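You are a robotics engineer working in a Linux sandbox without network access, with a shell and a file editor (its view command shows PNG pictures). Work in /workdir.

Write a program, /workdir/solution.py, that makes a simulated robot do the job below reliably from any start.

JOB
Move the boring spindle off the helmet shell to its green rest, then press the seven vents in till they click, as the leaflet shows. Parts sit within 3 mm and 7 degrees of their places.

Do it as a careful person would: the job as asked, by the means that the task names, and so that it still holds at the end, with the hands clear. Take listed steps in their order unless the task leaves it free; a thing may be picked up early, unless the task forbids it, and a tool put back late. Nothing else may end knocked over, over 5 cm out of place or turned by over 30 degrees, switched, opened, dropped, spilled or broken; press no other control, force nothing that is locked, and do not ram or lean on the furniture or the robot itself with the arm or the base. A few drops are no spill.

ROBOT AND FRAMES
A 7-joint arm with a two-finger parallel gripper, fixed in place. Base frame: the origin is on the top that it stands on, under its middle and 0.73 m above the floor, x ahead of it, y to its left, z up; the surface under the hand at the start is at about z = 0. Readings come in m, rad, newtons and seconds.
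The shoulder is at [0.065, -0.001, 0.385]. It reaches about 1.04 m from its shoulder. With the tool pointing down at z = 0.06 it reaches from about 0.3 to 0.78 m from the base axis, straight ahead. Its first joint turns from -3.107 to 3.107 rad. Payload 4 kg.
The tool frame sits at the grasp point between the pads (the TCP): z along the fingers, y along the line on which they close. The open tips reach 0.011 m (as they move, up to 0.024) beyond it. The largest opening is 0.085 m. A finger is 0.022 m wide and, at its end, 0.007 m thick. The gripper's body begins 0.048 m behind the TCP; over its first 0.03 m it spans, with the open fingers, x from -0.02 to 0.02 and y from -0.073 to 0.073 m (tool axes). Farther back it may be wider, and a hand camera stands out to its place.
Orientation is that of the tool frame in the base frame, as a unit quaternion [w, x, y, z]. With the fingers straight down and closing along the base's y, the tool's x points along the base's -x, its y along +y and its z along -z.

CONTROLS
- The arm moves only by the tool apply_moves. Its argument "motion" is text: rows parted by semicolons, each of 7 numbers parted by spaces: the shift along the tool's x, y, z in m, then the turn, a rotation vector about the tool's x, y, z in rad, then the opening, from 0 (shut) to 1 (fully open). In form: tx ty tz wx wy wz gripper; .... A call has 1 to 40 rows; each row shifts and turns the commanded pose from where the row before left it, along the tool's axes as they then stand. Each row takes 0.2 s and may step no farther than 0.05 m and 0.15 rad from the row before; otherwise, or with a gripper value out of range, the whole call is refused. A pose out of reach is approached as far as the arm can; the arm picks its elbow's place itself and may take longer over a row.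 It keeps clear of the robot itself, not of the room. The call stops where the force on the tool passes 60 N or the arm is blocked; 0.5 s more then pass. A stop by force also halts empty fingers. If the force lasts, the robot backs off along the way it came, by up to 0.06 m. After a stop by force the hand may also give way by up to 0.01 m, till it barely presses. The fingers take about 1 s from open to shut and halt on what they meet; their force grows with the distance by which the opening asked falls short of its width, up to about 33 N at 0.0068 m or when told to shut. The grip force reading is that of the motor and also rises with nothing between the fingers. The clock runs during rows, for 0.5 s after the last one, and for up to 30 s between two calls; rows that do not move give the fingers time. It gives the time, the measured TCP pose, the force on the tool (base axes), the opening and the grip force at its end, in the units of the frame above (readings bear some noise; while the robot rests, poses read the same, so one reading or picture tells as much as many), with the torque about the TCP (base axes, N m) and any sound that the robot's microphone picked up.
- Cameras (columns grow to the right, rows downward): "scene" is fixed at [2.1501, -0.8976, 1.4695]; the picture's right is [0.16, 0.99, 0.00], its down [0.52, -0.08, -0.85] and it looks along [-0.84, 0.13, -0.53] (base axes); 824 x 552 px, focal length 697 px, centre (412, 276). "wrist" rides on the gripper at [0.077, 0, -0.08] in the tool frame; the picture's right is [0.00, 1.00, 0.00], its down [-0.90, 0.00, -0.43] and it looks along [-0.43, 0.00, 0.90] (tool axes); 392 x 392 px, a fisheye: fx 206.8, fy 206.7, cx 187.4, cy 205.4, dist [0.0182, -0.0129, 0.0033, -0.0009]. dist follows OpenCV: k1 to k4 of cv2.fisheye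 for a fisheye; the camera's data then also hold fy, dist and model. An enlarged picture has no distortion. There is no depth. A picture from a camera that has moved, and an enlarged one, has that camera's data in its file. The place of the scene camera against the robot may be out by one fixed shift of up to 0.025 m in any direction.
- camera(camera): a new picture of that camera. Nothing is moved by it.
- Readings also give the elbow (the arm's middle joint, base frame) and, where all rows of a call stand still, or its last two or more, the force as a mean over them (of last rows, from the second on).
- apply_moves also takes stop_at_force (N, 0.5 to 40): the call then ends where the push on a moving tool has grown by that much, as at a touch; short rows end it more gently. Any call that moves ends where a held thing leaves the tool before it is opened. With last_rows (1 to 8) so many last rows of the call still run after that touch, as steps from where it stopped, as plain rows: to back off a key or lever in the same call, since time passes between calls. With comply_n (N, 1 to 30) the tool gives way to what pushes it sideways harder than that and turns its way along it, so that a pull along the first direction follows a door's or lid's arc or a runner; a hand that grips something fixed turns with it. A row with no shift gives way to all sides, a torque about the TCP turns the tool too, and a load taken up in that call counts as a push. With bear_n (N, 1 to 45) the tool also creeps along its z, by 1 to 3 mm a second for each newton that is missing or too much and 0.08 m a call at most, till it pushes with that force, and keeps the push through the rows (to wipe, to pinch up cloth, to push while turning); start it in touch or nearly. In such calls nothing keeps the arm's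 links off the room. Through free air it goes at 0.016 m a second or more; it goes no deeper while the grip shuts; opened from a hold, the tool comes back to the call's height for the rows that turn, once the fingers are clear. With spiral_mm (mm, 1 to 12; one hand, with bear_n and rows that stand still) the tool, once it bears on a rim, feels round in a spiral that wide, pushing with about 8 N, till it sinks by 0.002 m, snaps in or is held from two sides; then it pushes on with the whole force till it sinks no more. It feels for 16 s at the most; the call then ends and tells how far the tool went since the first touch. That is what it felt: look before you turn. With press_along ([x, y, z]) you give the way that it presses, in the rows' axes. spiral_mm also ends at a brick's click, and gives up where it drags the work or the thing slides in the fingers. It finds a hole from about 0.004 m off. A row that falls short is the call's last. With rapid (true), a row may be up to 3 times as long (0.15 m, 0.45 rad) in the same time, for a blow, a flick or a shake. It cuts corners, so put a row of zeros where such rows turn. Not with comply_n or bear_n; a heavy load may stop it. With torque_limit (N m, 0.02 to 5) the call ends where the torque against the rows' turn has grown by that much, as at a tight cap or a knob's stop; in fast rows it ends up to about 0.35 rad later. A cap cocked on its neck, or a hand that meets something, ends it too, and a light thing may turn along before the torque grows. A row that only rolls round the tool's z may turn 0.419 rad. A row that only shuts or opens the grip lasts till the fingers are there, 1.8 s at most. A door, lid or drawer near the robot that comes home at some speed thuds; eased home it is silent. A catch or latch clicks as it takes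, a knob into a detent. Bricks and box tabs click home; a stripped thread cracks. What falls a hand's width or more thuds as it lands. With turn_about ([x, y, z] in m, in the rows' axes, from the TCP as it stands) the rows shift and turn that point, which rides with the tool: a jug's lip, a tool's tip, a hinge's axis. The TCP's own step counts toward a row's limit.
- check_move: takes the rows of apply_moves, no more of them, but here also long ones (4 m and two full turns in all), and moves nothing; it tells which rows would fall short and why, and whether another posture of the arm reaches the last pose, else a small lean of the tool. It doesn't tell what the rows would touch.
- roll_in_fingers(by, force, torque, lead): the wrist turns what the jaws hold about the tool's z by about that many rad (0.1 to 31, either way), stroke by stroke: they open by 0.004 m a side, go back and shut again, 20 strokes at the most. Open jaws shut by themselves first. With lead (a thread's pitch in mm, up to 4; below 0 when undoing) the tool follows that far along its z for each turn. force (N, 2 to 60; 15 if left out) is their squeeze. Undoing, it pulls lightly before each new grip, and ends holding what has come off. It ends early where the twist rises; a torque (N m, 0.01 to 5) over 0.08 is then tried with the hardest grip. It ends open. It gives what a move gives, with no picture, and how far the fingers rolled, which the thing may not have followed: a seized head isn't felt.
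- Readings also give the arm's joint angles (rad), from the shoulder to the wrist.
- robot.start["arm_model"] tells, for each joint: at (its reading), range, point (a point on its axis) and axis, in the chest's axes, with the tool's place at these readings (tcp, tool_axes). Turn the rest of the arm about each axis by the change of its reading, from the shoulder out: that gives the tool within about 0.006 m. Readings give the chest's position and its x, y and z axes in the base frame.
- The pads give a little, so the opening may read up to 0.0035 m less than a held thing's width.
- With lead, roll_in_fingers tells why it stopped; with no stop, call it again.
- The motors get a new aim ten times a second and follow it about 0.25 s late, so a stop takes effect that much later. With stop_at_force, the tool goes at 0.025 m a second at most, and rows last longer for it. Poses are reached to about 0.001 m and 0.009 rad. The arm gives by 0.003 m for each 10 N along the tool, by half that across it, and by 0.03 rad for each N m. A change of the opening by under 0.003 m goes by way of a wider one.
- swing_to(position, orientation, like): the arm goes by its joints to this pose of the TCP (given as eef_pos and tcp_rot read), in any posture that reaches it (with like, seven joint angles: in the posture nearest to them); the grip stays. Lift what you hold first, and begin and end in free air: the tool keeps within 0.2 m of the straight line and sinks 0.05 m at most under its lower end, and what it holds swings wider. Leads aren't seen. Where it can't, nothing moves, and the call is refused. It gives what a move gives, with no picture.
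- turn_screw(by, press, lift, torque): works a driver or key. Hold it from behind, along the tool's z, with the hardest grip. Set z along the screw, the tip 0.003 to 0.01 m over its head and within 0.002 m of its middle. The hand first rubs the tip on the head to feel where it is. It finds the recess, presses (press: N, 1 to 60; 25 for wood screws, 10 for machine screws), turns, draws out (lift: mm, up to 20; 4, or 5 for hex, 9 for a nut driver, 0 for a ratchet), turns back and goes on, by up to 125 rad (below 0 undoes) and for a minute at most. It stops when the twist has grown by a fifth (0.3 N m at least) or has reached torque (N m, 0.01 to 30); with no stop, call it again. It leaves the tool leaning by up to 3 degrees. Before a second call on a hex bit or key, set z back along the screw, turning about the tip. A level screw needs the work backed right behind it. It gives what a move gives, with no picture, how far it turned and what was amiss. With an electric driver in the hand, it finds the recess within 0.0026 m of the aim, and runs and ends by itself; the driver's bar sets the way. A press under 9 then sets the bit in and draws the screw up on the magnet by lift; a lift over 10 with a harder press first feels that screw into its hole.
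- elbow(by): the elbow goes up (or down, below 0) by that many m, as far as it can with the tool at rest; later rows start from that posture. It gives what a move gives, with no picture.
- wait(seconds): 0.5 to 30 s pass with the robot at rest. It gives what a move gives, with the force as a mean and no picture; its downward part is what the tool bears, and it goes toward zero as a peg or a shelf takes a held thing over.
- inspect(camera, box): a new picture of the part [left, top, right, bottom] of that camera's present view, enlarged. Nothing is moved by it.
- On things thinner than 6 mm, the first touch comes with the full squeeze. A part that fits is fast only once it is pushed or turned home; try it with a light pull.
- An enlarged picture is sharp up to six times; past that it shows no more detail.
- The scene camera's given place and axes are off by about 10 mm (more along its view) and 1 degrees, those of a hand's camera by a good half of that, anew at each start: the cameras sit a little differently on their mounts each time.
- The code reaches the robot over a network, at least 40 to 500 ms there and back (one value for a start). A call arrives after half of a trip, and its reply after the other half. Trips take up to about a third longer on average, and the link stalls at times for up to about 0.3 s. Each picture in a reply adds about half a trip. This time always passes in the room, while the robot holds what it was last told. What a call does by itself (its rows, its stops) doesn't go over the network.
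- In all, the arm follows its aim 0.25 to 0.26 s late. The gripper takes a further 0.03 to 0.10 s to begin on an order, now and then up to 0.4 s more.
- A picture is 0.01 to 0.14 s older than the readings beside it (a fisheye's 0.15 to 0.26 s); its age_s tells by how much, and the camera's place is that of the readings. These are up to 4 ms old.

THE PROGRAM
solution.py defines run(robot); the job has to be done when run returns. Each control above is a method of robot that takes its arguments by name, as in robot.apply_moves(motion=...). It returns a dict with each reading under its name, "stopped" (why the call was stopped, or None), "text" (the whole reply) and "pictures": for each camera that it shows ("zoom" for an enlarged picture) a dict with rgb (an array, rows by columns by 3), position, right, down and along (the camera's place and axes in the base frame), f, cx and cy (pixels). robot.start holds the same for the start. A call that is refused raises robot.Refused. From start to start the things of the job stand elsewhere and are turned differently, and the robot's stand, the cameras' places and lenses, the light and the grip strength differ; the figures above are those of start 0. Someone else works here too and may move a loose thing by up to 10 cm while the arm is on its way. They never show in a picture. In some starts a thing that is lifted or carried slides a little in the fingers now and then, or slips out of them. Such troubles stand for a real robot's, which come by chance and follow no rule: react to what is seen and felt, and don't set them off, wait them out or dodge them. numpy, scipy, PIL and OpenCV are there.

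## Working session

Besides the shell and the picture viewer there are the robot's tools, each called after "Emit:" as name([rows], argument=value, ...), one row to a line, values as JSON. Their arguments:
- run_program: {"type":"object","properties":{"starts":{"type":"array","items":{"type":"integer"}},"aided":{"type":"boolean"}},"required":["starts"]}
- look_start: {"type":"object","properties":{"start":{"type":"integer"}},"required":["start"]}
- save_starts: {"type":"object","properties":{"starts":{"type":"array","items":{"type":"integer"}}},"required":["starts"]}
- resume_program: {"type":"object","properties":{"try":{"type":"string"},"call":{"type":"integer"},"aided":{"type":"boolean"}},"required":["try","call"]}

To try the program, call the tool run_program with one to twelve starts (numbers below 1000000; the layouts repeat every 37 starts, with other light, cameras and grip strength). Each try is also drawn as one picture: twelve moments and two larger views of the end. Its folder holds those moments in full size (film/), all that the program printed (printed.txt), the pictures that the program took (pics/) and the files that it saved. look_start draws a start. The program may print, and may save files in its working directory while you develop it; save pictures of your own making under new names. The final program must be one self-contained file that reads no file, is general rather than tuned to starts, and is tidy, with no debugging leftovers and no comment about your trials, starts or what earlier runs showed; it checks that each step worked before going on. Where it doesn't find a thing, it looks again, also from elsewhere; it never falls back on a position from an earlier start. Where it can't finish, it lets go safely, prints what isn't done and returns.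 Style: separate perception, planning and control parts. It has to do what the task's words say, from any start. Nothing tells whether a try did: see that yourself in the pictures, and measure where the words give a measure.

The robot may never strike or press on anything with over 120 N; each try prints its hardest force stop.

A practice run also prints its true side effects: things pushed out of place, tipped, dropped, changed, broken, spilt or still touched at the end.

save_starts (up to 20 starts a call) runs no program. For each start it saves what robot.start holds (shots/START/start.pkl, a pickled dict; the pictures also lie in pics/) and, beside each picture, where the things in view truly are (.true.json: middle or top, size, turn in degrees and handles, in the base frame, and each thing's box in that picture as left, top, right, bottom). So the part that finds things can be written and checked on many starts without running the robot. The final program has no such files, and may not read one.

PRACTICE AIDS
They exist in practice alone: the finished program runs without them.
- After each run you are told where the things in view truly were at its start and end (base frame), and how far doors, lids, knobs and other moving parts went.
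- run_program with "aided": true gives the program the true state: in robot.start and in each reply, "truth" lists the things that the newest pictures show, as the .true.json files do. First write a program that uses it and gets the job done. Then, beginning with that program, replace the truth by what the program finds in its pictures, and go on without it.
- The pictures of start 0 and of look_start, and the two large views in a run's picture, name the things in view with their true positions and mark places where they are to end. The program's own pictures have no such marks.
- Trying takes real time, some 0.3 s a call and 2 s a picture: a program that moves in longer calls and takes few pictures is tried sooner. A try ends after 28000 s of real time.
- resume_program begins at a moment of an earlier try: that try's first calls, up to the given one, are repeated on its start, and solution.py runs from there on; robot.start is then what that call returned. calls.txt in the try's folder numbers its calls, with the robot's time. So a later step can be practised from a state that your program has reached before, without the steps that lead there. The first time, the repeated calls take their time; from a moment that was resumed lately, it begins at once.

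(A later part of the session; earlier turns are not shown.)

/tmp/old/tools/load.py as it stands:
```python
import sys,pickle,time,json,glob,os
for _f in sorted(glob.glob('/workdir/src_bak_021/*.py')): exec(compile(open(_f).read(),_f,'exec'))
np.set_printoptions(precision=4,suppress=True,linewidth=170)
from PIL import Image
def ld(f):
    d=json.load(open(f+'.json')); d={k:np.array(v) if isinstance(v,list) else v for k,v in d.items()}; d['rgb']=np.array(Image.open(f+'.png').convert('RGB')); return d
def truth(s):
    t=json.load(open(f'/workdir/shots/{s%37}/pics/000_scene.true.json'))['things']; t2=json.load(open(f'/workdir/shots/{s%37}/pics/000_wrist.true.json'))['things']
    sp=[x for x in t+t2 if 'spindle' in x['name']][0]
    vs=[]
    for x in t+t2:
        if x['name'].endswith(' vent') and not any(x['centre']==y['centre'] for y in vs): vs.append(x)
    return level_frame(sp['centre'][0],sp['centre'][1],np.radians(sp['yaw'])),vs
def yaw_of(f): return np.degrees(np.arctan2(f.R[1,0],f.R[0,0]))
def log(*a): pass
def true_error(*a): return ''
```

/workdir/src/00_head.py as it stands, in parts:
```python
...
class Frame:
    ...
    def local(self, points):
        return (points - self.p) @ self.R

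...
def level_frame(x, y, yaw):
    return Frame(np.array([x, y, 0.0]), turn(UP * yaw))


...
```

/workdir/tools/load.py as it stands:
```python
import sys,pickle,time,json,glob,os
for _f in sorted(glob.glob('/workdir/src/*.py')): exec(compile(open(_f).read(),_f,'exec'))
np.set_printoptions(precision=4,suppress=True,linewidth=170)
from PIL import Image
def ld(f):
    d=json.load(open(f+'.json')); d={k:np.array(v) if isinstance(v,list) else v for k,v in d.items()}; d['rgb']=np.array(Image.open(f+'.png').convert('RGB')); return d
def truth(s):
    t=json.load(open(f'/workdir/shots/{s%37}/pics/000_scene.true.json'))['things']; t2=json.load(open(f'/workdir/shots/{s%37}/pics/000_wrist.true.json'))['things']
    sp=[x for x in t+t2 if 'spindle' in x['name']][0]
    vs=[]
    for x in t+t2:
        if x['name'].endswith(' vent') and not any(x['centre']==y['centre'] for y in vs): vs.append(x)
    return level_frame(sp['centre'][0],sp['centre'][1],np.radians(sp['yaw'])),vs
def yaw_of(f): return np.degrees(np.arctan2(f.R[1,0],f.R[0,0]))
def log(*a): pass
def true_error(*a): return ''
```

Emit:
run_program(starts=[96,97,98,99,100,101,102,103,104,105,106,107])

```text
start 96: the program ran to its end; ended at 608 s after 317 calls; force stops 0; side effects: none; picture: runs/029_start96/film.png
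truly, at the start (base frame, m): boring spindle middle [0.413, 0.327, 0.242], turned 0.0 degrees; red vent middle [0.256, 0.118, 0.011], turned -55.0 degrees; blue vent middle [0.587, 0.132, 0.011], turned 165.0 degrees; yellow vent middle [0.33, 0.13, 0.012], turned 149.0 degrees; yellow vent middle [0.441, 0.499, 0.011], turned -158.0 degrees; blue vent middle [0.135, 0.343, 0.022], turned 88.0 degrees; red vent middle [0.78, 0.398, 0.021], turned -22.0 degrees; white vent middle [0.428, 0.12, 0.011], turned -65.0 degrees
truly, at the end (base frame, m): boring spindle middle [0.605, 0.413, 0.206], turned -1.0 degrees; red vent middle [0.467, 0.358, 0.168], turned -116.0 degrees; blue vent middle [0.412, 0.276, 0.169], turned 97.0 degrees; yellow vent middle [0.359, 0.358, 0.168], turned 123.0 degrees; yellow vent middle [0.357, 0.295, 0.168], turned 117.0 degrees; blue vent middle [0.413, 0.381, 0.169], turned 78.0 degrees; red vent middle [0.462, 0.298, 0.169], turned -88.0 degrees; white vent middle [0.413, 0.327, 0.183], turned -8.0 degrees; helmet shell jig middle [0.447, 0.328, 0.095], turned 0.0 degrees; shell vent kit board middle [0.43, 0.323, 0.011], turned 0.0 degrees
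Done: the spindle is on its rest and the seven vents have clicked in.

start 97: the program ran to its end; ended at 827 s after 444 calls; force stops 0; side effects: none; picture: runs/029_start97/film.png
truly, at the start (base frame, m): boring spindle middle [0.417, 0.045, 0.242], turned -45.0 degrees; red vent middle [0.207, -0.059, 0.011], turned -117.0 degrees; blue vent middle [0.298, -0.114, 0.012], turned 106.0 degrees; yellow vent middle [0.616, 0.089, 0.011], turned -73.0 degrees; yellow vent middle [0.651, -0.206, 0.021], turned 45.0 degrees; blue vent middle [0.544, 0.217, 0.011], turned 144.0 degrees; red vent middle [0.687, -0.184, 0.021], turned -6.0 degrees; white vent middle [0.255, 0.302, 0.021], turned 177.0 degrees; helmet shell jig middle [0.442, 0.022, 0.095], turned -45.0 degrees; shell vent leaflet middle [0.378, 0.463, 0.133], turned -45.0 degrees
truly, at the end (base frame, m): boring spindle middle [0.614, -0.029, 0.206], turned -45.0 degrees; red vent middle [0.478, 0.029, 0.169], turned -108.0 degrees; blue vent middle [0.381, 0.01, 0.169], turned -20.0 degrees; yellow vent middle [0.401, 0.105, 0.169], turned 14.0 degrees; yellow vent middle [0.355, 0.062, 0.168], turned -161.0 degrees; blue vent middle [0.455, 0.084, 0.168], turned -167.0 degrees; red vent middle [0.432, -0.01, 0.168], turned -77.0 degrees; white vent middle [0.417, 0.045, 0.183], turned 118.0 degrees; helmet shell jig middle [0.442, 0.022, 0.095], turned -45.0 degrees; shell vent kit board middle [0.426, 0.03, 0.011], turned -45.0 degrees
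Done: the spindle is on its rest and the seven vents have clicked in.

start 98: the program ran to its end; ended at 672 s after 301 calls; force stops 0; side effects: none; picture: runs/029_start98/film.png
truly, at the start (base frame, m): boring spindle middle [0.453, 0.01, 0.242], turned -45.0 degrees; red vent middle [0.152, 0.056, 0.012], turned -45.0 degrees; blue vent middle [0.762, -0.118, 0.021], turned -110.0 degrees; yellow vent middle [0.23, -0.019, 0.011], turned -48.0 degrees; yellow vent middle [0.63, -0.312, 0.021], turned 145.0 degrees; blue vent middle [0.244, 0.262, 0.021], turned -73.0 degrees; red vent middle [0.53, -0.294, 0.021], turned 55.0 degrees; white vent middle [0.204, 0.153, 0.021], turned 72.0 degrees; helmet shell jig middle [0.478, -0.014, 0.095], turned -45.0 degrees
truly, at the end (base frame, m): boring spindle middle [0.649, -0.065, 0.206], turned -45.0 degrees; red vent middle [0.513, -0.006, 0.169], turned -6.0 degrees; blue vent middle [0.49, 0.048, 0.168], turned -45.0 degrees; yellow vent middle [0.436, 0.07, 0.168], turned -98.0 degrees; yellow vent middle [0.39, 0.027, 0.168], turned -73.0 degrees; blue vent middle [0.416, -0.025, 0.169], turned -158.0 degrees; red vent middle [0.467, -0.046, 0.168], turned 65.0 degrees; white vent middle [0.453, 0.009, 0.183], turned -12.0 degrees; helmet shell jig middle [0.478, -0.014, 0.095], turned -45.0 degrees; shell vent kit board middle [0.462, -0.005, 0.011], turned -45.0 degrees
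Done: the spindle is on its rest and the seven vents have clicked in.

start 99: the program ran to its end; ended at 805 s after 407 calls; force stops 0; side effects: none; picture: runs/029_start99/film.png
truly, at the start (base frame, m): boring spindle middle [0.488, -0.026, 0.242], turned -45.0 degrees; red vent middle [0.277, 0.156, 0.021], turned 100.0 degrees; blue vent middle [0.766, -0.233, 0.021], turned -130.0 degrees; yellow vent middle [0.354, 0.243, 0.021], turned -169.0 degrees; yellow vent middle [0.501, -0.319, 0.011], turned 111.0 degrees; blue vent middle [0.265, -0.071, 0.011], turned -6.0 degrees; red vent middle [0.723, -0.345, 0.021], turned 160.0 degrees; white vent middle [0.405, 0.17, 0.022], turned -110.0 degrees
truly, at the end (base frame, m): boring spindle middle [0.685, -0.101, 0.206], turned -44.0 degrees; red vent middle [0.549, -0.042, 0.169], turned -49.0 degrees; blue vent middle [0.452, -0.061, 0.169], turned 135.0 degrees; yellow vent middle [0.472, 0.034, 0.168], turned -163.0 degrees; yellow vent middle [0.426, -0.009, 0.168], turned 64.0 degrees; blue vent middle [0.526, 0.013, 0.168], turned -67.0 degrees; red vent middle [0.502, -0.081, 0.168], turned 124.0 degrees; white vent middle [0.488, -0.026, 0.183], turned -156.0 degrees; helmet shell jig middle [0.513, -0.049, 0.095], turned -45.0 degrees; shell vent kit board middle [0.497, -0.04, 0.011], turned -45.0 degrees
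Done: the spindle is on its rest and the seven vents have clicked in.

start 100: the program ran to its end; ended at 444 s after 246 calls; force stops 0; side effects: none; picture: runs/029_start100/film.png
truly, at the start (base frame, m): boring spindle middle [0.414, 0.277, 0.242], turned 0.0 degrees; red vent middle [0.146, 0.244, 0.021], turned -68.0 degrees; blue vent middle [0.471, 0.077, 0.011], turned 1.0 degrees; yellow vent middle [0.185, 0.378, 0.024], turned 0.0 degrees; yellow vent middle [0.778, 0.256, 0.021], turned 175.0 degrees; blue vent middle [0.12, 0.396, 0.021], turned -93.0 degrees; red vent middle [0.575, 0.097, 0.011], turned 88.0 degrees; white vent middle [0.133, 0.185, 0.021], turned 138.0 degrees; helmet shell jig middle [0.448, 0.278, 0.095], turned 0.0 degrees
truly, at the end (base frame, m): boring spindle middle [0.605, 0.363, 0.206], turned 1.0 degrees; red vent middle [0.468, 0.309, 0.168], turned -176.0 degrees; blue vent middle [0.413, 0.331, 0.168], turned 14.0 degrees; yellow vent middle [0.359, 0.308, 0.169], turned -5.0 degrees; yellow vent middle [0.357, 0.245, 0.168], turned -45.0 degrees; blue vent middle [0.412, 0.226, 0.169], turned -162.0 degrees; red vent middle [0.463, 0.248, 0.168], turned 101.0 degrees; white vent middle [0.414, 0.277, 0.183], turned 108.0 degrees; helmet shell jig middle [0.448, 0.278, 0.095], turned 0.0 degrees; shell vent kit board middle [0.43, 0.273, 0.011], turned 0.0 degrees
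Done: the spindle is on its rest and the seven vents have clicked in.

start 101: the program ran to its end; ended at 826 s after 313 calls; force stops 0; side effects: vent3 on the floor; picture: runs/029_start101/film.png
truly, at the start (base frame, m): boring spindle middle [0.453, 0.01, 0.242], turned -45.0 degrees; red vent middle [0.195, 0.133, 0.021], turned 84.0 degrees; blue vent middle [0.425, -0.295, 0.011], turned 58.0 degrees; yellow vent middle [0.152, 0.17, 0.021], turned 43.0 degrees; yellow vent middle [0.533, -0.353, 0.012], turned 107.0 degrees; blue vent middle [0.33, 0.165, 0.022], turned 22.0 degrees; red vent middle [0.739, -0.081, 0.021], turned 21.0 degrees; white vent middle [0.266, 0.263, 0.021], turned 142.0 degrees; helmet shell jig middle [0.478, -0.014, 0.095], turned -45.0 degrees; shell vent kit board middle [0.462, -0.005, 0.011], turned -45.0 degrees
truly, at the end (base frame, m): boring spindle middle [0.649, -0.065, 0.206], turned -45.0 degrees; red vent middle [0.195, 0.133, 0.021], turned 84.0 degrees; blue vent middle [0.425, -0.295, 0.011], turned 58.0 degrees; yellow vent middle [0.39, 0.027, 0.169], turned 50.0 degrees; yellow vent middle [-0.153, -0.096, -0.718], turned 139.0 degrees; blue vent middle [0.33, 0.165, 0.022], turned 22.0 degrees; red vent middle [0.739, -0.081, 0.021], turned 21.0 degrees; white vent middle [0.453, 0.01, 0.183], turned -31.0 degrees
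Stopped, as no yellow vent was found. Not done: yellow vent, blue vent, blue vent, red vent, red vent.

start 102: the program ran to its end; ended at 1257 s after 550 calls; force stops 0; side effects: vent1 on the floor; picture: runs/029_start102/film.png
truly, at the start (base frame, m): boring spindle middle [0.263, 0.327, 0.242], turned 0.0 degrees; red vent middle [-0.004, 0.234, 0.021], turned 159.0 degrees; blue vent middle [0.644, 0.402, 0.021], turned -75.0 degrees; yellow vent middle [0.005, 0.458, 0.021], turned 167.0 degrees; yellow vent middle [0.591, 0.245, 0.021], turned 3.0 degrees; blue vent middle [-0.013, 0.399, 0.022], turned 90.0 degrees; red vent middle [0.343, 0.142, 0.011], turned 39.0 degrees; white vent middle [-0.014, 0.312, 0.021], turned -85.0 degrees; helmet shell jig middle [0.297, 0.328, 0.095], turned 0.0 degrees; shell vent kit board middle [0.28, 0.323, 0.011], turned 0.0 degrees
truly, at the end (base frame, m): boring spindle middle [0.455, 0.413, 0.206], turned 0.0 degrees; yellow vent middle [0.209, 0.358, 0.168], turned 147.0 degrees; blue vent middle [0.262, 0.277, 0.169], turned 96.0 degrees; red vent middle [0.343, 0.142, 0.011], turned 39.0 degrees; white vent middle [0.263, 0.327, 0.183], turned -133.0 degrees; helmet shell jig middle [0.298, 0.328, 0.095], turned 0.0 degrees
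Stopped, as no blue vent was found. Not done: blue vent, red vent, red vent.

start 103: the program ran to its end; ended at 551 s after 304 calls; force stops 0; side effects: none; picture: runs/029_start103/film.png
truly, at the start (base frame, m): boring spindle middle [0.363, 0.327, 0.242], turned 0.0 degrees; red vent middle [0.095, 0.364, 0.021], turned 146.0 degrees; blue vent middle [0.403, 0.122, 0.011], turned 175.0 degrees; yellow vent middle [0.047, 0.463, 0.021], turned -36.0 degrees; yellow vent middle [0.682, 0.15, 0.011], turned -94.0 degrees; blue vent middle [0.402, 0.514, 0.012], turned 178.0 degrees; red vent middle [0.723, 0.414, 0.021], turned 114.0 degrees; white vent middle [0.059, 0.293, 0.021], turned -157.0 degrees; helmet shell jig middle [0.397, 0.328, 0.095], turned 0.0 degrees; shell vent kit board middle [0.38, 0.323, 0.011], turned 0.0 degrees
truly, at the end (base frame, m): boring spindle middle [0.555, 0.413, 0.206], turned 0.0 degrees; red vent middle [0.417, 0.359, 0.169], turned -51.0 degrees; blue vent middle [0.362, 0.276, 0.168], turned -175.0 degrees; yellow vent middle [0.309, 0.358, 0.168], turned -43.0 degrees; yellow vent middle [0.307, 0.295, 0.168], turned -150.0 degrees; blue vent middle [0.363, 0.381, 0.168], turned 16.0 degrees; red vent middle [0.412, 0.298, 0.169], turned 36.0 degrees; white vent middle [0.363, 0.327, 0.183], turned 123.0 degrees; helmet shell jig middle [0.398, 0.328, 0.095], turned 0.0 degrees; shell vent kit board middle [0.38, 0.323, 0.011], turned 0.0 degrees
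Done: the spindle is on its rest and the seven vents have clicked in.

start 104: the program ran to its end; ended at 572 s after 273 calls; force stops 0; side effects: none; picture: runs/029_start104/film.png
truly, at the start (base frame, m): boring spindle middle [0.364, 0.327, 0.242], turned 0.0 degrees; red vent middle [0.156, 0.121, 0.011], turned 50.0 degrees; blue vent middle [0.383, 0.15, 0.011], turned 82.0 degrees; yellow vent middle [0.199, 0.135, 0.011], turned 87.0 degrees; yellow vent middle [0.646, 0.466, 0.021], turned -118.0 degrees; blue vent middle [0.07, 0.35, 0.021], turned -75.0 degrees; red vent middle [0.497, 0.143, 0.011], turned -153.0 degrees
truly, at the end (base frame, m): boring spindle middle [0.556, 0.413, 0.206], turned 0.0 degrees; red vent middle [0.418, 0.359, 0.168], turned -53.0 degrees; blue vent middle [0.363, 0.381, 0.168], turned 129.0 degrees; yellow vent middle [0.307, 0.295, 0.168], turned 138.0 degrees; yellow vent middle [0.31, 0.358, 0.169], turned -74.0 degrees; blue vent middle [0.363, 0.276, 0.168], turned -70.0 degrees; red vent middle [0.413, 0.298, 0.169], turned -138.0 degrees; white vent middle [0.364, 0.327, 0.183], turned 142.0 degrees; helmet shell jig middle [0.398, 0.328, 0.095], turned 0.0 degrees; shell vent kit board middle [0.38, 0.323, 0.011], turned 0.0 degrees
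Done: the spindle is on its rest and the seven vents have clicked in.

start 105: the program ran to its end; ended at 411 s after 246 calls; force stops 0; side effects: none; picture: runs/029_start105/film.png
truly, at the start (base frame, m): boring spindle middle [0.327, 0.237, 0.242], turned -90.0 degrees; red vent middle [0.461, 0.502, 0.021], turned -64.0 degrees; blue vent middle [0.504, 0.175, 0.011], turned 20.0 degrees; yellow vent middle [0.345, 0.525, 0.021], turned -75.0 degrees; yellow vent middle [0.429, -0.103, 0.021], turned -77.0 degrees; blue vent middle [0.122, 0.414, 0.011], turned 5.0 degrees; red vent middle [0.346, -0.15, 0.021], turned 3.0 degrees; white vent middle [0.463, 0.558, 0.021], turned -168.0 degrees
truly, at the end (base frame, m): boring spindle middle [0.413, 0.045, 0.206], turned -90.0 degrees; red vent middle [0.359, 0.183, 0.169], turned -123.0 degrees; blue vent middle [0.381, 0.238, 0.168], turned 62.0 degrees; yellow vent middle [0.295, 0.293, 0.168], turned -40.0 degrees; yellow vent middle [0.358, 0.291, 0.168], turned 30.0 degrees; blue vent middle [0.276, 0.238, 0.169], turned 46.0 degrees; red vent middle [0.298, 0.188, 0.168], turned 15.0 degrees; white vent middle [0.327, 0.237, 0.183], turned 119.0 degrees; helmet shell jig middle [0.328, 0.203, 0.095], turned -90.0 degrees; shell vent kit board middle [0.323, 0.22, 0.011], turned -90.0 degrees
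Done: the spindle is on its rest and the seven vents have clicked in.

start 106: the program ran to its end; ended at 492 s after 276 calls; force stops 0; side effects: none; picture: runs/029_start106/film.png
truly, at the start (base frame, m): boring spindle middle [0.488, -0.026, 0.242], turned -45.0 degrees; red vent middle [0.389, -0.191, 0.011], turned -128.0 degrees; blue vent middle [0.743, -0.183, 0.021], turned 50.0 degrees; yellow vent middle [0.235, 0.141, 0.021], turned -159.0 degrees; yellow vent middle [0.611, -0.363, 0.021], turned -146.0 degrees; blue vent middle [0.204, -0.03, 0.011], turned -110.0 degrees; red vent middle [0.473, -0.279, 0.011], turned 71.0 degrees; white vent middle [0.287, -0.069, 0.011], turned 44.0 degrees
truly, at the end (base frame, m): boring spindle middle [0.685, -0.1, 0.206], turned -45.0 degrees; red vent middle [0.549, -0.041, 0.168], turned 125.0 degrees; blue vent middle [0.526, 0.013, 0.168], turned 104.0 degrees; yellow vent middle [0.472, 0.034, 0.168], turned -135.0 degrees; yellow vent middle [0.426, -0.009, 0.168], turned 130.0 degrees; blue vent middle [0.452, -0.061, 0.169], turned -78.0 degrees; red vent middle [0.502, -0.081, 0.169], turned 23.0 degrees; white vent middle [0.488, -0.026, 0.183], turned 147.0 degrees; helmet shell jig middle [0.513, -0.049, 0.095], turned -45.0 degrees; shell vent kit board middle [0.497, -0.04, 0.011], turned -45.0 degrees
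Done: the spindle is on its rest and the seven vents have clicked in.

start 107: the program ran to its end; ended at 565 s after 324 calls; force stops 0; side effects: none; picture: runs/029_start107/film.png
truly, at the start (base frame, m): boring spindle middle [0.364, 0.327, 0.242], turned 0.0 degrees; red vent middle [0.412, 0.127, 0.011], turned -130.0 degrees; blue vent middle [0.676, 0.187, 0.021], turned -49.0 degrees; yellow vent middle [0.04, 0.391, 0.021], turned 2.0 degrees; yellow vent middle [0.648, 0.405, 0.021], turned 128.0 degrees; blue vent middle [0.086, 0.342, 0.021], turned 58.0 degrees; red vent middle [0.755, 0.305, 0.021], turned -80.0 degrees; white vent middle [0.097, 0.266, 0.021], turned 43.0 degrees
truly, at the end (base frame, m): boring spindle middle [0.555, 0.413, 0.206], turned -1.0 degrees; red vent middle [0.418, 0.358, 0.169], turned -82.0 degrees; blue vent middle [0.363, 0.277, 0.168], turned -154.0 degrees; yellow vent middle [0.307, 0.295, 0.168], turned 11.0 degrees; yellow vent middle [0.309, 0.358, 0.168], turned 179.0 degrees; blue vent middle [0.363, 0.381, 0.168], turned -2.0 degrees; red vent middle [0.412, 0.298, 0.168], turned -130.0 degrees; white vent middle [0.363, 0.327, 0.183], turned 0.0 degrees; helmet shell jig middle [0.398, 0.328, 0.095], turned 0.0 degrees; shell vent kit board middle [0.38, 0.323, 0.011], turned 0.0 degrees
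Done: the spindle is on its rest and the seven vents have clicked in.
```

```bash
cd /workdir; ls runs/029_start101 runs/029_start101/film; ls runs/029_start101/pics | head -5; head -5 runs/029_start101/calls.txt | cut -c1-400; cat tools/story.py; cat tools/show.py; cat tools/landings.py
```

```text
runs/029_start101:
calls.txt
film
film.png
pics
printed.txt
solution.py

runs/029_start101/film:
00_0s.png
01_29s.png
02_63s.png
03_98s.png
04_135s.png
05_184s.png
06_243s.png
07_311s.png
08_390s.png
09_516s.png
10_683s.png
11_826s.png
000_scene.json
000_scene.png
000_wrist.json
000_wrist.png
003_wrist.json
1 2.3 s swing_to
2 3.5 s wait
3 3.7 s camera
4 6.1 s swing_to
5 7.3 s wait
import sys,re,glob
r=sys.argv[1].split(':'); run=glob.glob(f'runs/{int(r[0]):03d}_start{r[1] if len(r)>1 else "*"}')[0]
lo=float(sys.argv[2]) if len(sys.argv)>2 else 0; hi=float(sys.argv[3]) if len(sys.argv)>3 else 1e9
t=0; L=open(run+'/log.txt').read().splitlines()
def short(l): return re.sub(r'\s+',' ',re.sub(r'(\.\d{3})\d+',r'\1',l)).replace('[ ','[')
for k,l in enumerate(L):
    m=re.search(r' t ([\d.]+)',l) if l.startswith('   move') else None
    if m:
        t=float(m[1]); rest=l[m.end():].strip()
        if lo<=t<=hi and ('thud' in rest or ('stopped' in rest and 'changed by' not in rest)): print(f'{t:5.0f}   ',rest[:90])
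        continue
    if not lo<=t<=hi: continue
    if l.startswith('pick') and any(x.startswith('pick') for x in L[k+1:k+9]) and not any(x.startswith('SETBACK') for x in L[k+1:k+9]): continue
    if l.startswith(('pick','SETBACK','put down','in hand','spindle','confirm','resurvey','   spiral','   heard','   refused')) or (l.startswith('  route') and '[[' in l): print(f'{t:5.0f}',short(l)[:200])
    if l.startswith('SEAT'): print(f'{t:5.0f}',short(l)[:50],'snap' in l)
import sys,glob
from PIL import Image,ImageDraw
r=sys.argv[1].split(':'); run=glob.glob(f'runs/{int(r[0]):03d}_start{r[1] if len(r)>1 else "*"}')[0]; a,b=int(sys.argv[2]),int(sys.argv[3]); cols=int(sys.argv[4]) if len(sys.argv)>4 else 5; sz=int(sys.argv[5]) if len(sys.argv)>5 else 300
fs=[f for f in sorted(glob.glob(run+'/pics/*.png'),key=lambda f:int(f.split('/')[-1].split('_')[0])) if a<=int(f.split('/')[-1].split('_')[0])<=b]
W=Image.new('RGB',(sz*cols,sz*((len(fs)+cols-1)//cols)))
for k,f in enumerate(fs):
    i=Image.open(f).convert('RGB'); s=min(i.size); i=i.crop(((i.width-s)//2,0,(i.width+s)//2,s)).resize((sz,sz),Image.LANCZOS)
    ImageDraw.Draw(i).text((3,3),f.split('/')[-1],fill=(255,0,255)); W.paste(i,(sz*(k%cols),sz*(k//cols)))
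W.save('view/a.png')
exec(open('/workdir/tools/load.py').read())
import re
out=[]
for d in sorted(glob.glob('runs/0[12][0-9]_start*')):
    if not os.path.exists(d+'/log.txt') or int(d[5:8])<17: continue
    L=open(d+'/log.txt').read().splitlines(); want=None; last=None; route=None
    cal=[l for l in L if l.startswith('calibrated')]
    if not cal: continue
    p=np.array(re.search(r'\[(.*?)\]',cal[-1])[1].split(),float); jig=level_frame(p[0],p[1],np.radians(float(cal[-1].split(']')[1].split()[0])))
    for l in L:
        m=re.match(r'   move \[(.*?)\] miss \[(.*?)\]',l)
        if m: here=jig.local(np.array(m[1].split(),float)+np.array(m[2].split(),float)/1000)
        if l.startswith('SETBACK what was held') and last: want=(last,here)
        if l.startswith('pick spindle'): last=None
        m=re.match(r'pick (white|yellow|blue|red) \[(.*?)\] \[(.*?)\] cost ([\d.]+)',l)
        if m:
            last=m[1]
            if want:
                c=jig.local(np.array(m[2].split(),float)); out.append((d[5:],want[1].round(2),c.round(3),round(float(m[3].split()[2]),1),round(float(m[4]),1))); want=None
for o in out: print(*o)
print(len(out))
pickle.dump(out,open('/tmp/landings.pkl','wb'))
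```

View /workdir/runs/029_start101/film.png

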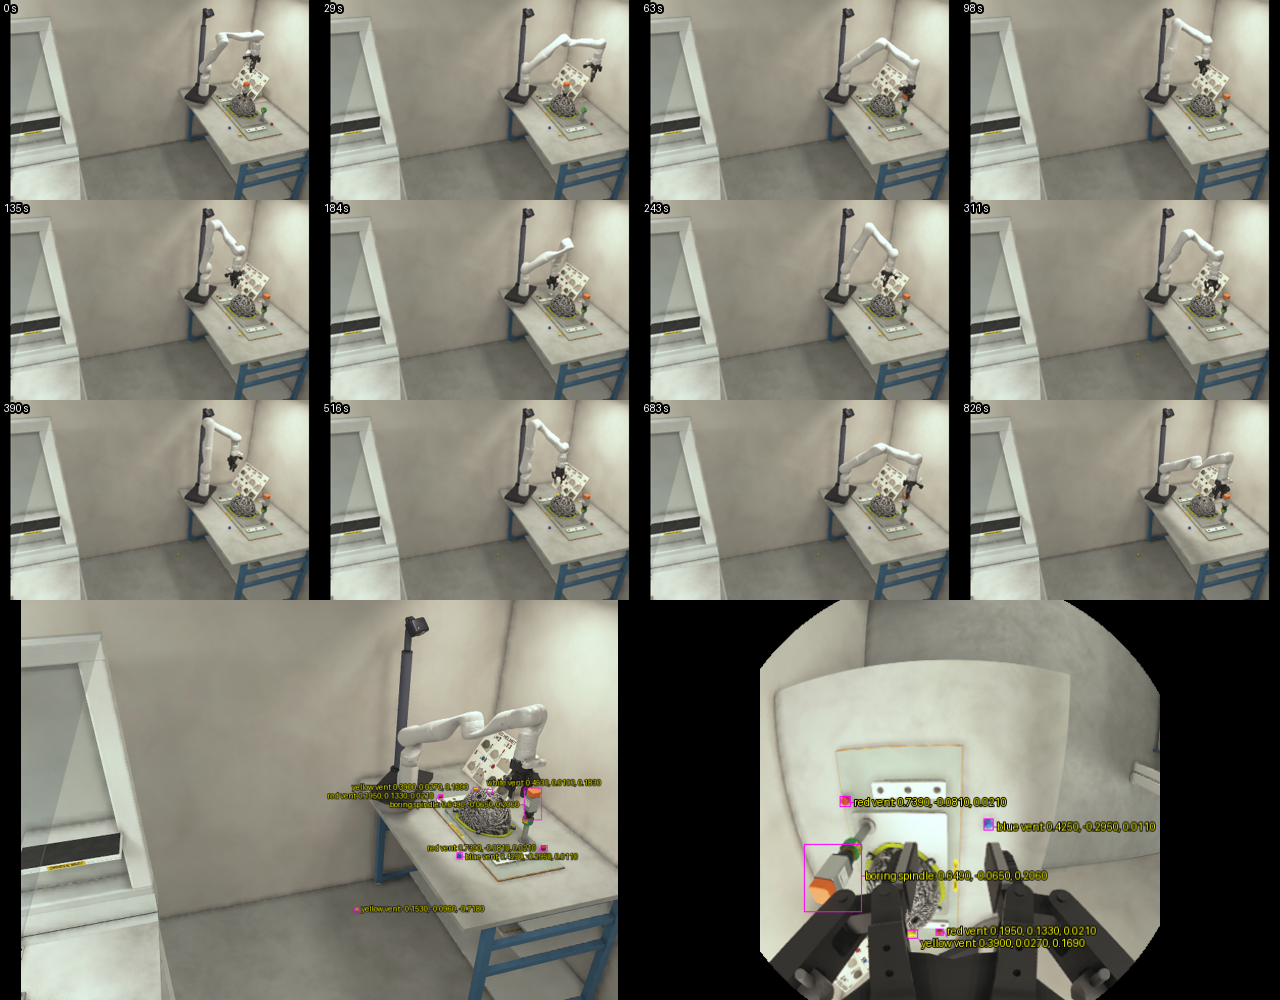

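```bash
cd /workdir; awk '$2>200 && $2<330' runs/029_start101/calls.txt | tr '\n' ';'; echo; ls runs/029_start101/pics/*.png | wc -l; python - <<'E'
import json,glob,numpy as np
exec(open('/workdir/tools/load.py').read())
np.set_printoptions(precision=3,suppress=True)
jig=level_frame(0.453,0.010,np.radians(-45))
for f in sorted(glob.glob('runs/029_start101/pics/*.json'))[20:75]:
    d=json.load(open(f)); 
    print(f.split('/')[-1], jig.local(np.array(d['position'])), np.array(d['along'])@jig.R)
E
```

```text
85 201.7 s swing_to;86 204.6 s swing_to;87 204.8 s check_move;88 205.9 s wait;89 206.1 s inspect;90 208.7 s apply_moves;91 210.6 s apply_moves;92 213.9 s apply_moves;93 214.8 s apply_moves;94 215.9 s apply_moves;95 217.0 s apply_moves;96 218.1 s apply_moves;97 219.3 s wait;98 219.5 s inspect;99 222.2 s swing_to;100 226.5 s swing_to;101 228.4 s swing_to;102 228.6 s check_move;103 229.8 s wait;104 230.0 s inspect;105 232.2 s apply_moves;106 232.3 s check_move;107 235.2 s apply_moves;108 236.5 s apply_moves;109 238.0 s apply_moves;110 239.2 s wait;111 239.4 s inspect;112 243.0 s swing_to;113 243.2 s check_move;114 244.4 s wait;115 244.5 s inspect;116 247.2 s apply_moves;117 249.1 s apply_moves;118 252.3 s apply_moves;119 253.2 s apply_moves;120 254.3 s apply_moves;121 255.4 s apply_moves;122 256.5 s apply_moves;123 257.6 s wait;124 257.8 s inspect;125 261.2 s swing_to;126 264.5 s swing_to;127 264.7 s check_move;128 265.9 s wait;129 266.1 s inspect;130 269.8 s apply_moves;131 270.0 s check_move;132 273.1 s apply_moves;133 274.4 s apply_moves;134 275.9 s apply_moves;135 277.1 s wait;136 277.3 s inspect;137 281.1 s swing_to;138 284.6 s swing_to;139 285.7 s apply_moves;140 287.2 s apply_moves;141 289.9 s wait;142 290.1 s inspect;143 296.0 s swing_to;144 297.2 s wait;145 297.4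 s inspect;146 299.9 s inspect;147 310.8 s inspect;148 313.1 s inspect;149 314.0 s inspect;150 321.3 s inspect;151 322.3 s inspect;152 323.4 s inspect;153 329.1 s inspect;
147
059_zoom.json [0.192 0.009 0.407] [-0.009  0.432 -0.902]
064_zoom.json [-0.152 -0.04   0.429] [ 0.004  0.433 -0.902]
065_zoom.json [-0.152 -0.04   0.429] [ 0.004  0.432 -0.902]
067_zoom.json [-0.152 -0.04   0.429] [ 0.004  0.432 -0.902]
069_zoom.json [-0.152 -0.04   0.429] [ 0.004  0.432 -0.902]
070_zoom.json [-0.152 -0.04   0.429] [ 0.004  0.432 -0.902]
072_zoom.json [-0.152 -0.04   0.429] [ 0.004  0.432 -0.902]
075_zoom.json [ 0.049 -0.239  0.43 ] [ 0.002  0.433 -0.901]
076_zoom.json [ 0.049 -0.239  0.43 ] [ 0.002  0.433 -0.901]
078_zoom.json [ 0.049 -0.239  0.43 ] [ 0.002  0.433 -0.901]
079_zoom.json [ 0.049 -0.239  0.43 ] [ 0.002  0.433 -0.901]
080_zoom.json [ 0.049 -0.239  0.43 ] [ 0.002  0.433 -0.901]
084_zoom.json [0.048 0.161 0.43 ] [-0.304  0.302 -0.903]
085_zoom.json [0.048 0.161 0.43 ] [-0.304  0.302 -0.903]
087_zoom.json [0.048 0.161 0.43 ] [-0.304  0.302 -0.903]
088_zoom.json [0.048 0.161 0.43 ] [-0.304  0.302 -0.903]
092_zoom.json [0.148 0.161 0.43 ] [-0.304  0.302 -0.904]
093_zoom.json [0.148 0.161 0.43 ] [-0.304  0.302 -0.904]
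098_zoom.json [-0.35   0.114  0.179] [ 0.213 -0.378 -0.901]
106_zoom.json [-0.361  0.109  0.153] [ 0.266 -0.343 -0.901]
112_zoom.json [ 0.052 -0.013  0.335] [-0.295  0.295 -0.909]
122_zoom.json [ 0.054 -0.052  0.339] [-0.297  0.293 -0.909]
129_zoom.json [-0.211 -0.012  0.113] [-0.696 -0.524 -0.49 ]
136_zoom.json [-0.227 -0.024  0.093] [-0.694 -0.524 -0.493]
141_zoom.json [-0.021  0.095  0.33 ] [-0.389 -0.356 -0.85 ]
151_zoom.json [-0.018  0.006  0.311] [-0.386 -0.348 -0.854]
156_zoom.json [ 0.241 -0.337  0.095] [ 0.4    0.774 -0.491]
164_zoom.json [ 0.25  -0.32   0.076] [ 0.4    0.774 -0.491]
172_zoom.json [ 0.188 -0.198  0.169] [ 0.697  0.42  -0.58 ]
175_zoom.json [ 0.249 -0.139  0.43 ] [-0.301  0.305 -0.904]
176_zoom.json [ 0.249 -0.139  0.43 ] [-0.301  0.305 -0.904]
177_zoom.json [ 0.249 -0.139  0.43 ] [-0.301  0.305 -0.904]
179_zoom.json [ 0.249 -0.139  0.43 ] [-0.301  0.305 -0.904]
180_zoom.json [ 0.249 -0.139  0.43 ] [-0.301  0.305 -0.904]
181_zoom.json [ 0.249 -0.139  0.43 ] [-0.301  0.305 -0.904]
182_zoom.json [ 0.249 -0.139  0.43 ] [-0.301  0.305 -0.904]
183_zoom.json [ 0.249 -0.139  0.43 ] [-0.301  0.305 -0.904]
184_zoom.json [ 0.249 -0.139  0.43 ] [-0.301  0.305 -0.904]
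186_zoom.json [ 0.249 -0.139  0.43 ] [-0.301  0.305 -0.904]
189_zoom.json [0.148 0.16  0.43 ] [-0.427  0.005 -0.904]
190_zoom.json [0.148 0.16  0.43 ] [-0.427  0.005 -0.904]
191_zoom.json [0.148 0.16  0.43 ] [-0.427  0.005 -0.904]
195_zoom.json [-0.151 -0.04   0.43 ] [-0.428  0.004 -0.904]
196_zoom.json [-0.151 -0.04   0.43 ] [-0.427  0.004 -0.904]
197_zoom.json [-0.151 -0.04   0.43 ] [-0.427  0.004 -0.904]
199_zoom.json [-0.151 -0.04   0.43 ] [-0.427  0.004 -0.904]
202_zoom.json [ 0.349 -0.039  0.43 ] [-0.429  0.003 -0.903]
203_zoom.json [ 0.349 -0.039  0.43 ] [-0.429  0.003 -0.903]
207_zoom.json [-0.252  0.06   0.43 ] [ 0.005 -0.429 -0.903]
208_zoom.json [-0.252  0.06   0.43 ] [ 0.005 -0.429 -0.903]
211_zoom.json [0.049 0.161 0.43 ] [-0.305 -0.304 -0.903]
214_zoom.json [-0.052  0.16   0.43 ] [-0.304 -0.304 -0.903]
218_zoom.json [ 0.249 -0.039  0.43 ] [-0.431  0.001 -0.902]
222_zoom.json [0.049 0.06  0.429] [-0.431  0.001 -0.902]
226_zoom.json [0.349 0.061 0.3  ] [-0.001 -0.428 -0.904]
```

```bash
cd /workdir; python tools/show.py 29:101 151 177 4 360
```

```text
(no output)
```

View /workdir/view/a.png

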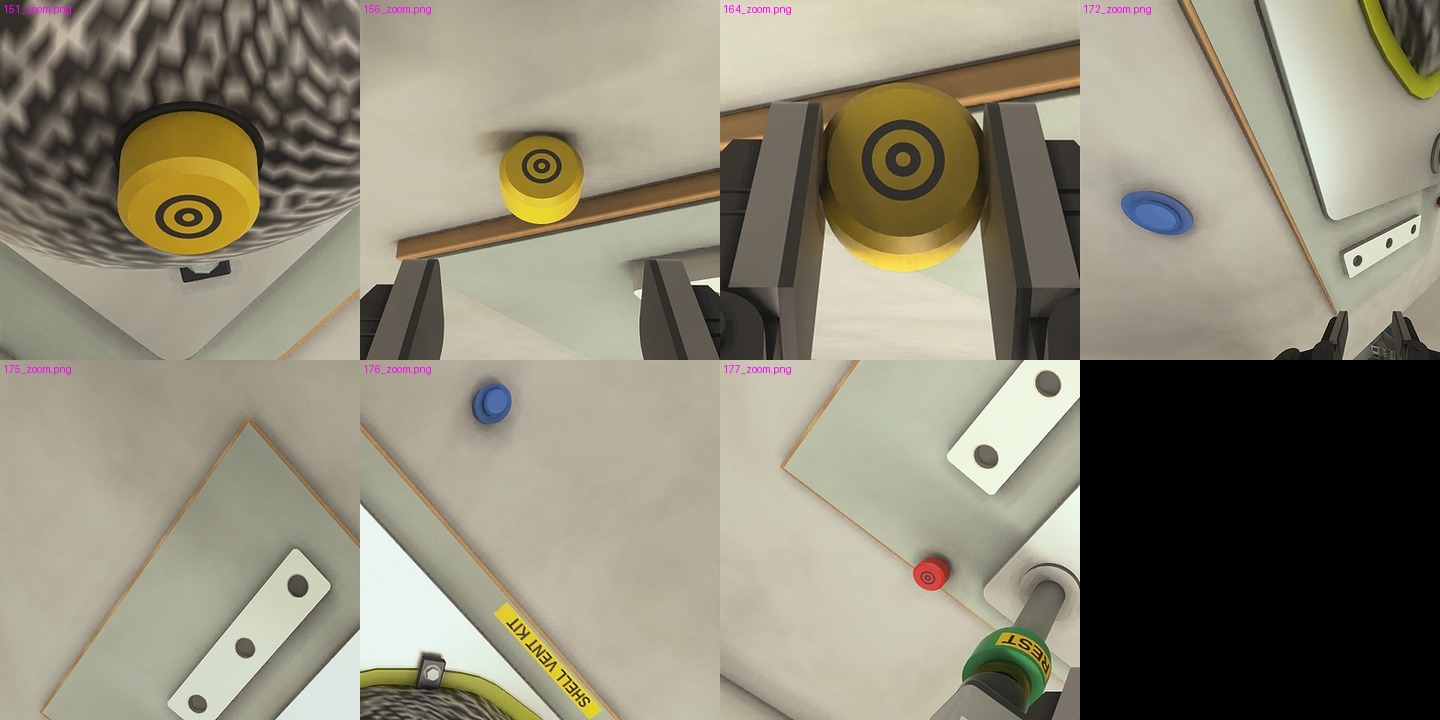

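```bash
cd /workdir; python tools/landings.py; python - <<'E'
import json,glob,numpy as np
exec(open('/workdir/tools/load.py').read())
np.set_printoptions(precision=3,suppress=True)
jig=level_frame(0.263,0.327,0)
for f in sorted(glob.glob('runs/029_start102/pics/*.json'))[30:150]:
    d=json.load(open(f)); 
    p=jig.local(np.array(d['position']))
    if abs(p[2]-0.43)>0.005: print(f.split('/')[-1], p, np.array(d['along'])@jig.R)
E
```

```text
018_start10 [0.15 0.26 0.08] [0.095 0.298 0.014] 0.5 2.4
018_start2 [ 0.14 -0.03  0.21] [-0.282 -0.016  0.022] -0.0 5.1
018_start27 [-0.12  0.09  0.17] [-0.18   0.033  0.022] -0.0 23.1
018_start27 [-0.08  0.15  0.16] [-0.179  0.146  0.026] 1.0 1.5
018_start27 [-0.3   0.11  0.07] [ 0.196 -0.235  0.006] -1.0 11.1
018_start27 [ 0.18 -0.23  0.05] [ 0.198 -0.272  0.007] -1.0 11.5
018_start27 [ 0.16 -0.16  0.08] [ 0.189 -0.152  0.024] 0.5 9.9
018_start27 [-0.02  0.03  0.29] [-0.287  0.089  0.026] 1.0 1.4
019_start17 [0.25 0.   0.22] [-0.074  0.186  0.016] 1.0 2.1
019_start6 [0.01 0.11 0.21] [0.107 0.168 0.016] 1.0 1.4
019_start6 [ 0.32 -0.13  0.09] [ 0.331 -0.083  0.016] -1.0 12.8
019_start6 [-0.22  0.06  0.09] [-0.184  0.05   0.024] 0.5 18.8
020_start25 [-0.19  0.08  0.08] [-0.195  0.079  0.026] 1.0 1.7
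020_start25 [-0.13  0.06  0.19] [-0.174  0.069  0.026] 1.0 1.6
020_start25 [-0.17  0.08  0.17] [-0.186  0.079  0.023] 0.3 2.4
020_start29 [ 0.32 -0.17  0.07] [-0.316  0.137  0.026] 1.0 1.7
020_start30 [-0.06 -0.03  0.24] [0.283 0.139 0.026] 1.0 2.4
020_start32 [-0.11 -0.19  0.16] [0.292 0.069 0.026] 1.0 1.4
020_start34 [-0.27  0.08  0.09] [-0.27   0.014  0.026] 1.0 1.5
020_start34 [ 0.17 -0.08  0.16] [-0.177 -0.207  0.016] 1.0 1.6
020_start35 [-0.22 -0.01  0.1 ] [-0.185 -0.061  0.022] 0.0 19.5
020_start6 [-0.24  0.09  0.14] [-0.302  0.08   0.026] 1.0 1.5
020_start6 [-0.13  0.14  0.19] [-0.194  0.057  0.024] 0.5 25.3
021_start43 [-0.32  0.08  0.07] [-0.324  0.065  0.026] 1.0 1.4
021_start43 [-0.24  0.09  0.13] [-0.307  0.077  0.026] 1.0 1.5
021_start63 [ 0.2  -0.1   0.15] [-0.228  0.101  0.029] 1.0 1.9
023_start61 [-0.33  0.1   0.06] [-0.323  0.142  0.022] -0.0 18.5
023_start70 [-0.06 -0.25  0.06] [ 0.21  -0.238  0.012] 0.0 6.1
023_start71 [-0.28 -0.03  0.07] [-0.283 -0.026  0.026] 1.0 1.3
025_start73 [-0.12  0.16  0.15] [-0.216  0.162  0.012] -0.6 26.3
025_start73 [ 0.17 -0.09  0.1 ] [ 0.142 -0.056  0.027] -1.0 11.0
025_start73 [ 0.09 -0.02  0.35] [ 0.122 -0.093  0.027] -1.0 10.4
025_start75 [ 0.2  -0.09  0.13] [ 0.155 -0.208  0.007] -1.0 11.1
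026_start85 [0.04 0.03 0.25] [ 0.152 -0.098  0.032] 0.0 18.5
026_start86 [ 0.06 -0.18  0.09] [ 0.074 -0.177  0.016] 1.0 1.7
026_start92 [ 0.2  -0.19  0.08] [ 0.218 -0.142  0.022] -0.0 19.4
026_start92 [-0.26 -0.06  0.09] [-0.312 -0.113  0.026] 1.0 1.6
026_start93 [ 0.14 -0.07  0.21] [ 0.146 -0.234  0.008] -1.0 9.8
026_start95 [ 0.12 -0.15  0.08] [ 0.115 -0.121  0.036] 1.0 0.9
026_start95 [-0.08 -0.21  0.07] [-0.186 -0.276  0.012] 0.0 18.6
40
107_zoom.json [-0.052  0.051  0.329] [ 0.352 -0.347 -0.869]
113_zoom.json [ 0.19  -0.047  0.112] [ 0.843 -0.212 -0.494]
122_zoom.json [ 0.206 -0.071  0.092] [ 0.867 -0.08  -0.492]
129_zoom.json [0.006 0.106 0.326] [-0.278 -0.451 -0.848]
139_zoom.json [-0.031  0.017  0.307] [-0.285 -0.452 -0.845]
145_zoom.json [-0.302  0.193  0.178] [ 0.253 -0.348 -0.903]
152_zoom.json [-0.308  0.187  0.151] [ 0.295 -0.313 -0.903]
157_zoom.json [-0.13   0.14   0.267] [ 0.463 -0.635 -0.619]
167_zoom.json [-0.131  0.141  0.271] [ 0.467 -0.633 -0.617]
174_zoom.json [0.408 0.086 0.198] [-0.088 -0.049 -0.995]
181_zoom.json [0.421 0.082 0.174] [-0.096 -0.024 -0.995]
194_zoom.json [-0.428  0.073  0.104] [ 0.869 -0.004 -0.494]
201_zoom.json [-0.407  0.072  0.084] [ 0.869 -0.004 -0.494]
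208_zoom.json [-0.315  0.018  0.174] [ 0.249 -0.603 -0.758]
209_zoom.json [-0.315  0.018  0.174] [ 0.249 -0.603 -0.758]
215_zoom.json [-0.342  0.004  0.174] [ 0.373 -0.324 -0.87 ]
228_zoom.json [-0.308  0.024  0.174] [ 0.176 -0.458 -0.871]
229_zoom.json [-0.308  0.024  0.174] [ 0.176 -0.458 -0.871]
234_zoom.json [-0.334 -0.01   0.166] [ 0.103 -0.557 -0.824]
242_zoom.json [-0.329 -0.053  0.164] [ 0.114 -0.479 -0.871]
249_zoom.json [-0.449  0.09   0.086] [ 0.869 -0.002 -0.494]
258_zoom.json [-0.258  0.09   0.18 ] [-0.415  0.002 -0.91 ]
266_zoom.json [-0.287  0.094  0.167] [-0.416  0.002 -0.909]
272_zoom.json [-0.383  0.006  0.075] [ 0.433  0.799 -0.418]
282_zoom.json [-0.406  0.032  0.146] [ 0.505  0.509 -0.697]
289_zoom.json [-0.393  0.036  0.121] [ 0.475  0.537 -0.697]
296_zoom.json [-0.211  0.173  0.281] [ 0.084 -0.525 -0.847]
301_zoom.json [-0.227  0.082  0.17 ] [ 0.003  0.431 -0.902]
308_zoom.json [-0.228  0.082  0.143] [ 0.003  0.431 -0.902]
313_zoom.json [-0.356  0.058  0.149] [ 0.306  0.307 -0.901]
323_zoom.json [-0.26   0.057  0.187] [-0.196  0.288 -0.937]
331_zoom.json [-0.323  0.087  0.174] [ 0.045  0.083 -0.996]
337_zoom.json [-0.06  -0.059  0.313] [ 0.041  0.619 -0.784]
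346_zoom.json [-0.019 -0.182  0.291] [ 0.041  0.619 -0.785]
347_zoom.json [-0.019 -0.182  0.291] [ 0.041  0.619 -0.785]
348_zoom.json [-0.019 -0.182  0.291] [ 0.041  0.619 -0.785]
349_zoom.json [-0.019 -0.182  0.291] [ 0.041  0.619 -0.785]
378_zoom.json [0.338 0.139 0.16 ] [-0.258 -0.594 -0.762]
385_zoom.json [0.321 0.148 0.126] [-0.167 -0.694 -0.7  ]
391_zoom.json [ 0.384 -0.061  0.196] [-0.618 -0.133 -0.775]
507_zoom.json [0.351 0.059 0.298] [ 0.001 -0.428 -0.904]
```

View /workdir/runs/029_start102/film.png

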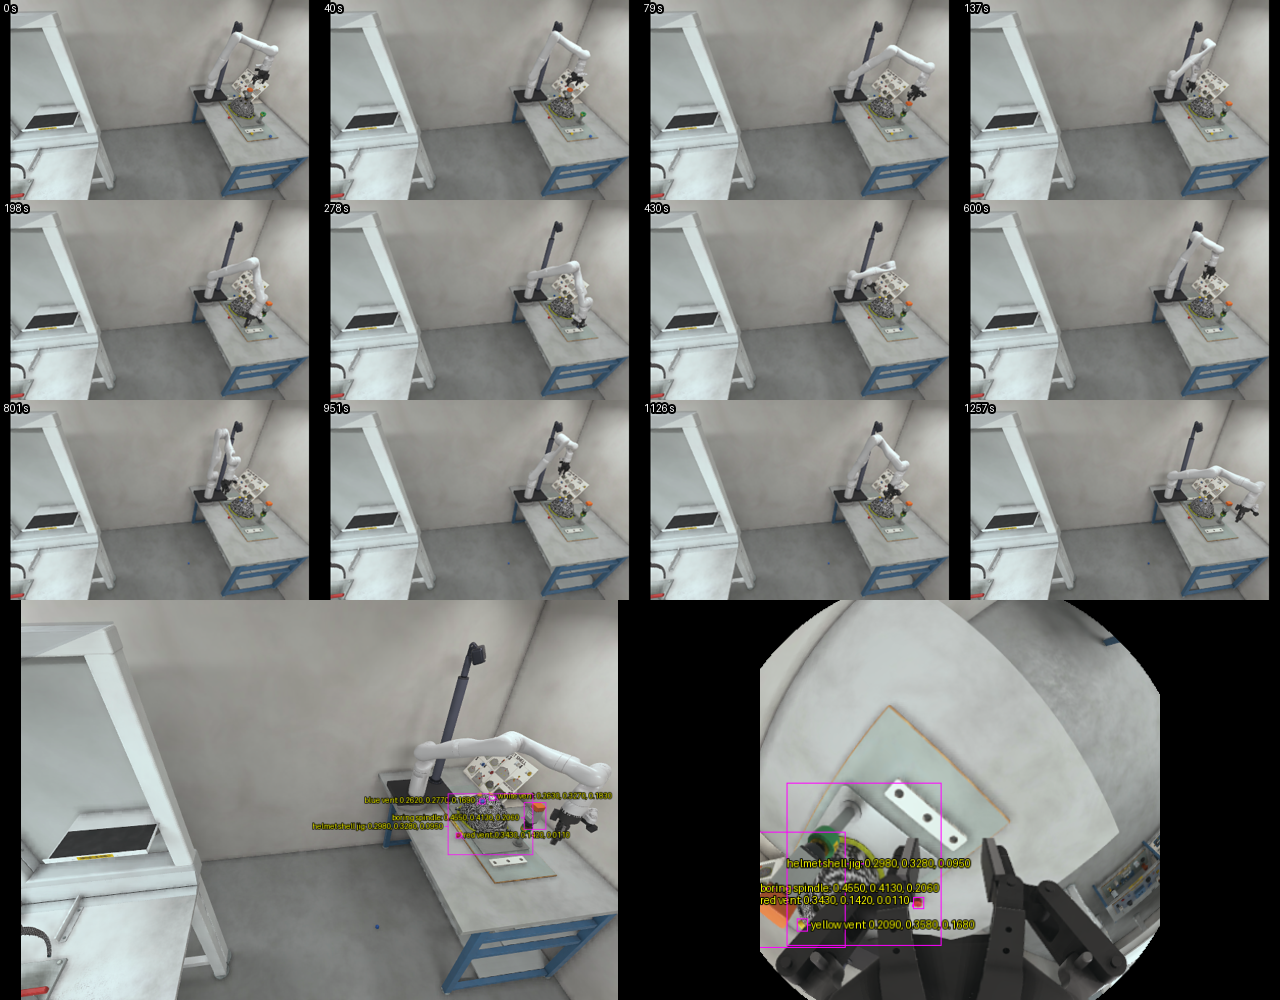

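```bash
cd /workdir; python - <<'E'
import glob
from PIL import Image,ImageDraw
ids=[174,181,194,201,208,215,228,234,242,249,258,266,272,282,289,296,301,308,313,323,331,337,346,378,385,391]
W=Image.new('RGB',(260*7,260*4))
for k,n in enumerate(ids):
    f=glob.glob(f'runs/029_start102/pics/{n:03d}_*.png')[0]
    i=Image.open(f).convert('RGB').resize((260,260),Image.LANCZOS); ImageDraw.Draw(i).text((3,3),str(n),fill=(255,0,255)); W.paste(i,(260*(k%7),260*(k//7)))
W.save('view/a.png')
E
awk '$2>640 && $2<760' runs/029_start102/calls.txt | tr '\n' ';'
```

```text
330 640.3 s swing_to;331 640.4 s check_move;332 641.5 s wait;333 641.7 s inspect;334 644.8 s apply_moves;335 644.9 s check_move;336 647.9 s apply_moves;337 649.3 s apply_moves;338 650.7 s apply_moves;339 651.8 s wait;340 651.9 s inspect;341 656.9 s swing_to;342 659.6 s swing_to;343 660.6 s apply_moves;344 662.0 s apply_moves;345 664.6 s wait;346 664.7 s inspect;347 669.4 s swing_to;348 670.5 s wait;349 670.6 s inspect;350 672.7 s inspect;351 676.2 s inspect;352 681.3 s inspect;353 685.4 s inspect;354 685.8 s inspect;355 689.7 s inspect;356 692.6 s swing_to;357 693.8 s wait;358 693.9 s inspect;359 698.8 s inspect;360 708.5 s swing_to;361 709.6 s wait;362 709.7 s inspect;363 713.8 s swing_to;364 714.9 s wait;365 715.0 s inspect;366 720.5 s inspect;367 724.4 s inspect;368 729.5 s swing_to;369 730.6 s wait;370 730.8 s inspect;371 731.0 s inspect;372 738.3 s swing_to;373 739.4 s wait;374 739.5 s inspect;375 742.2 s inspect;376 744.6 s inspect;377 754.2 s swing_to;378 755.3 s wait;379 755.4 s inspect;380 759.6 s swing_to;
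```

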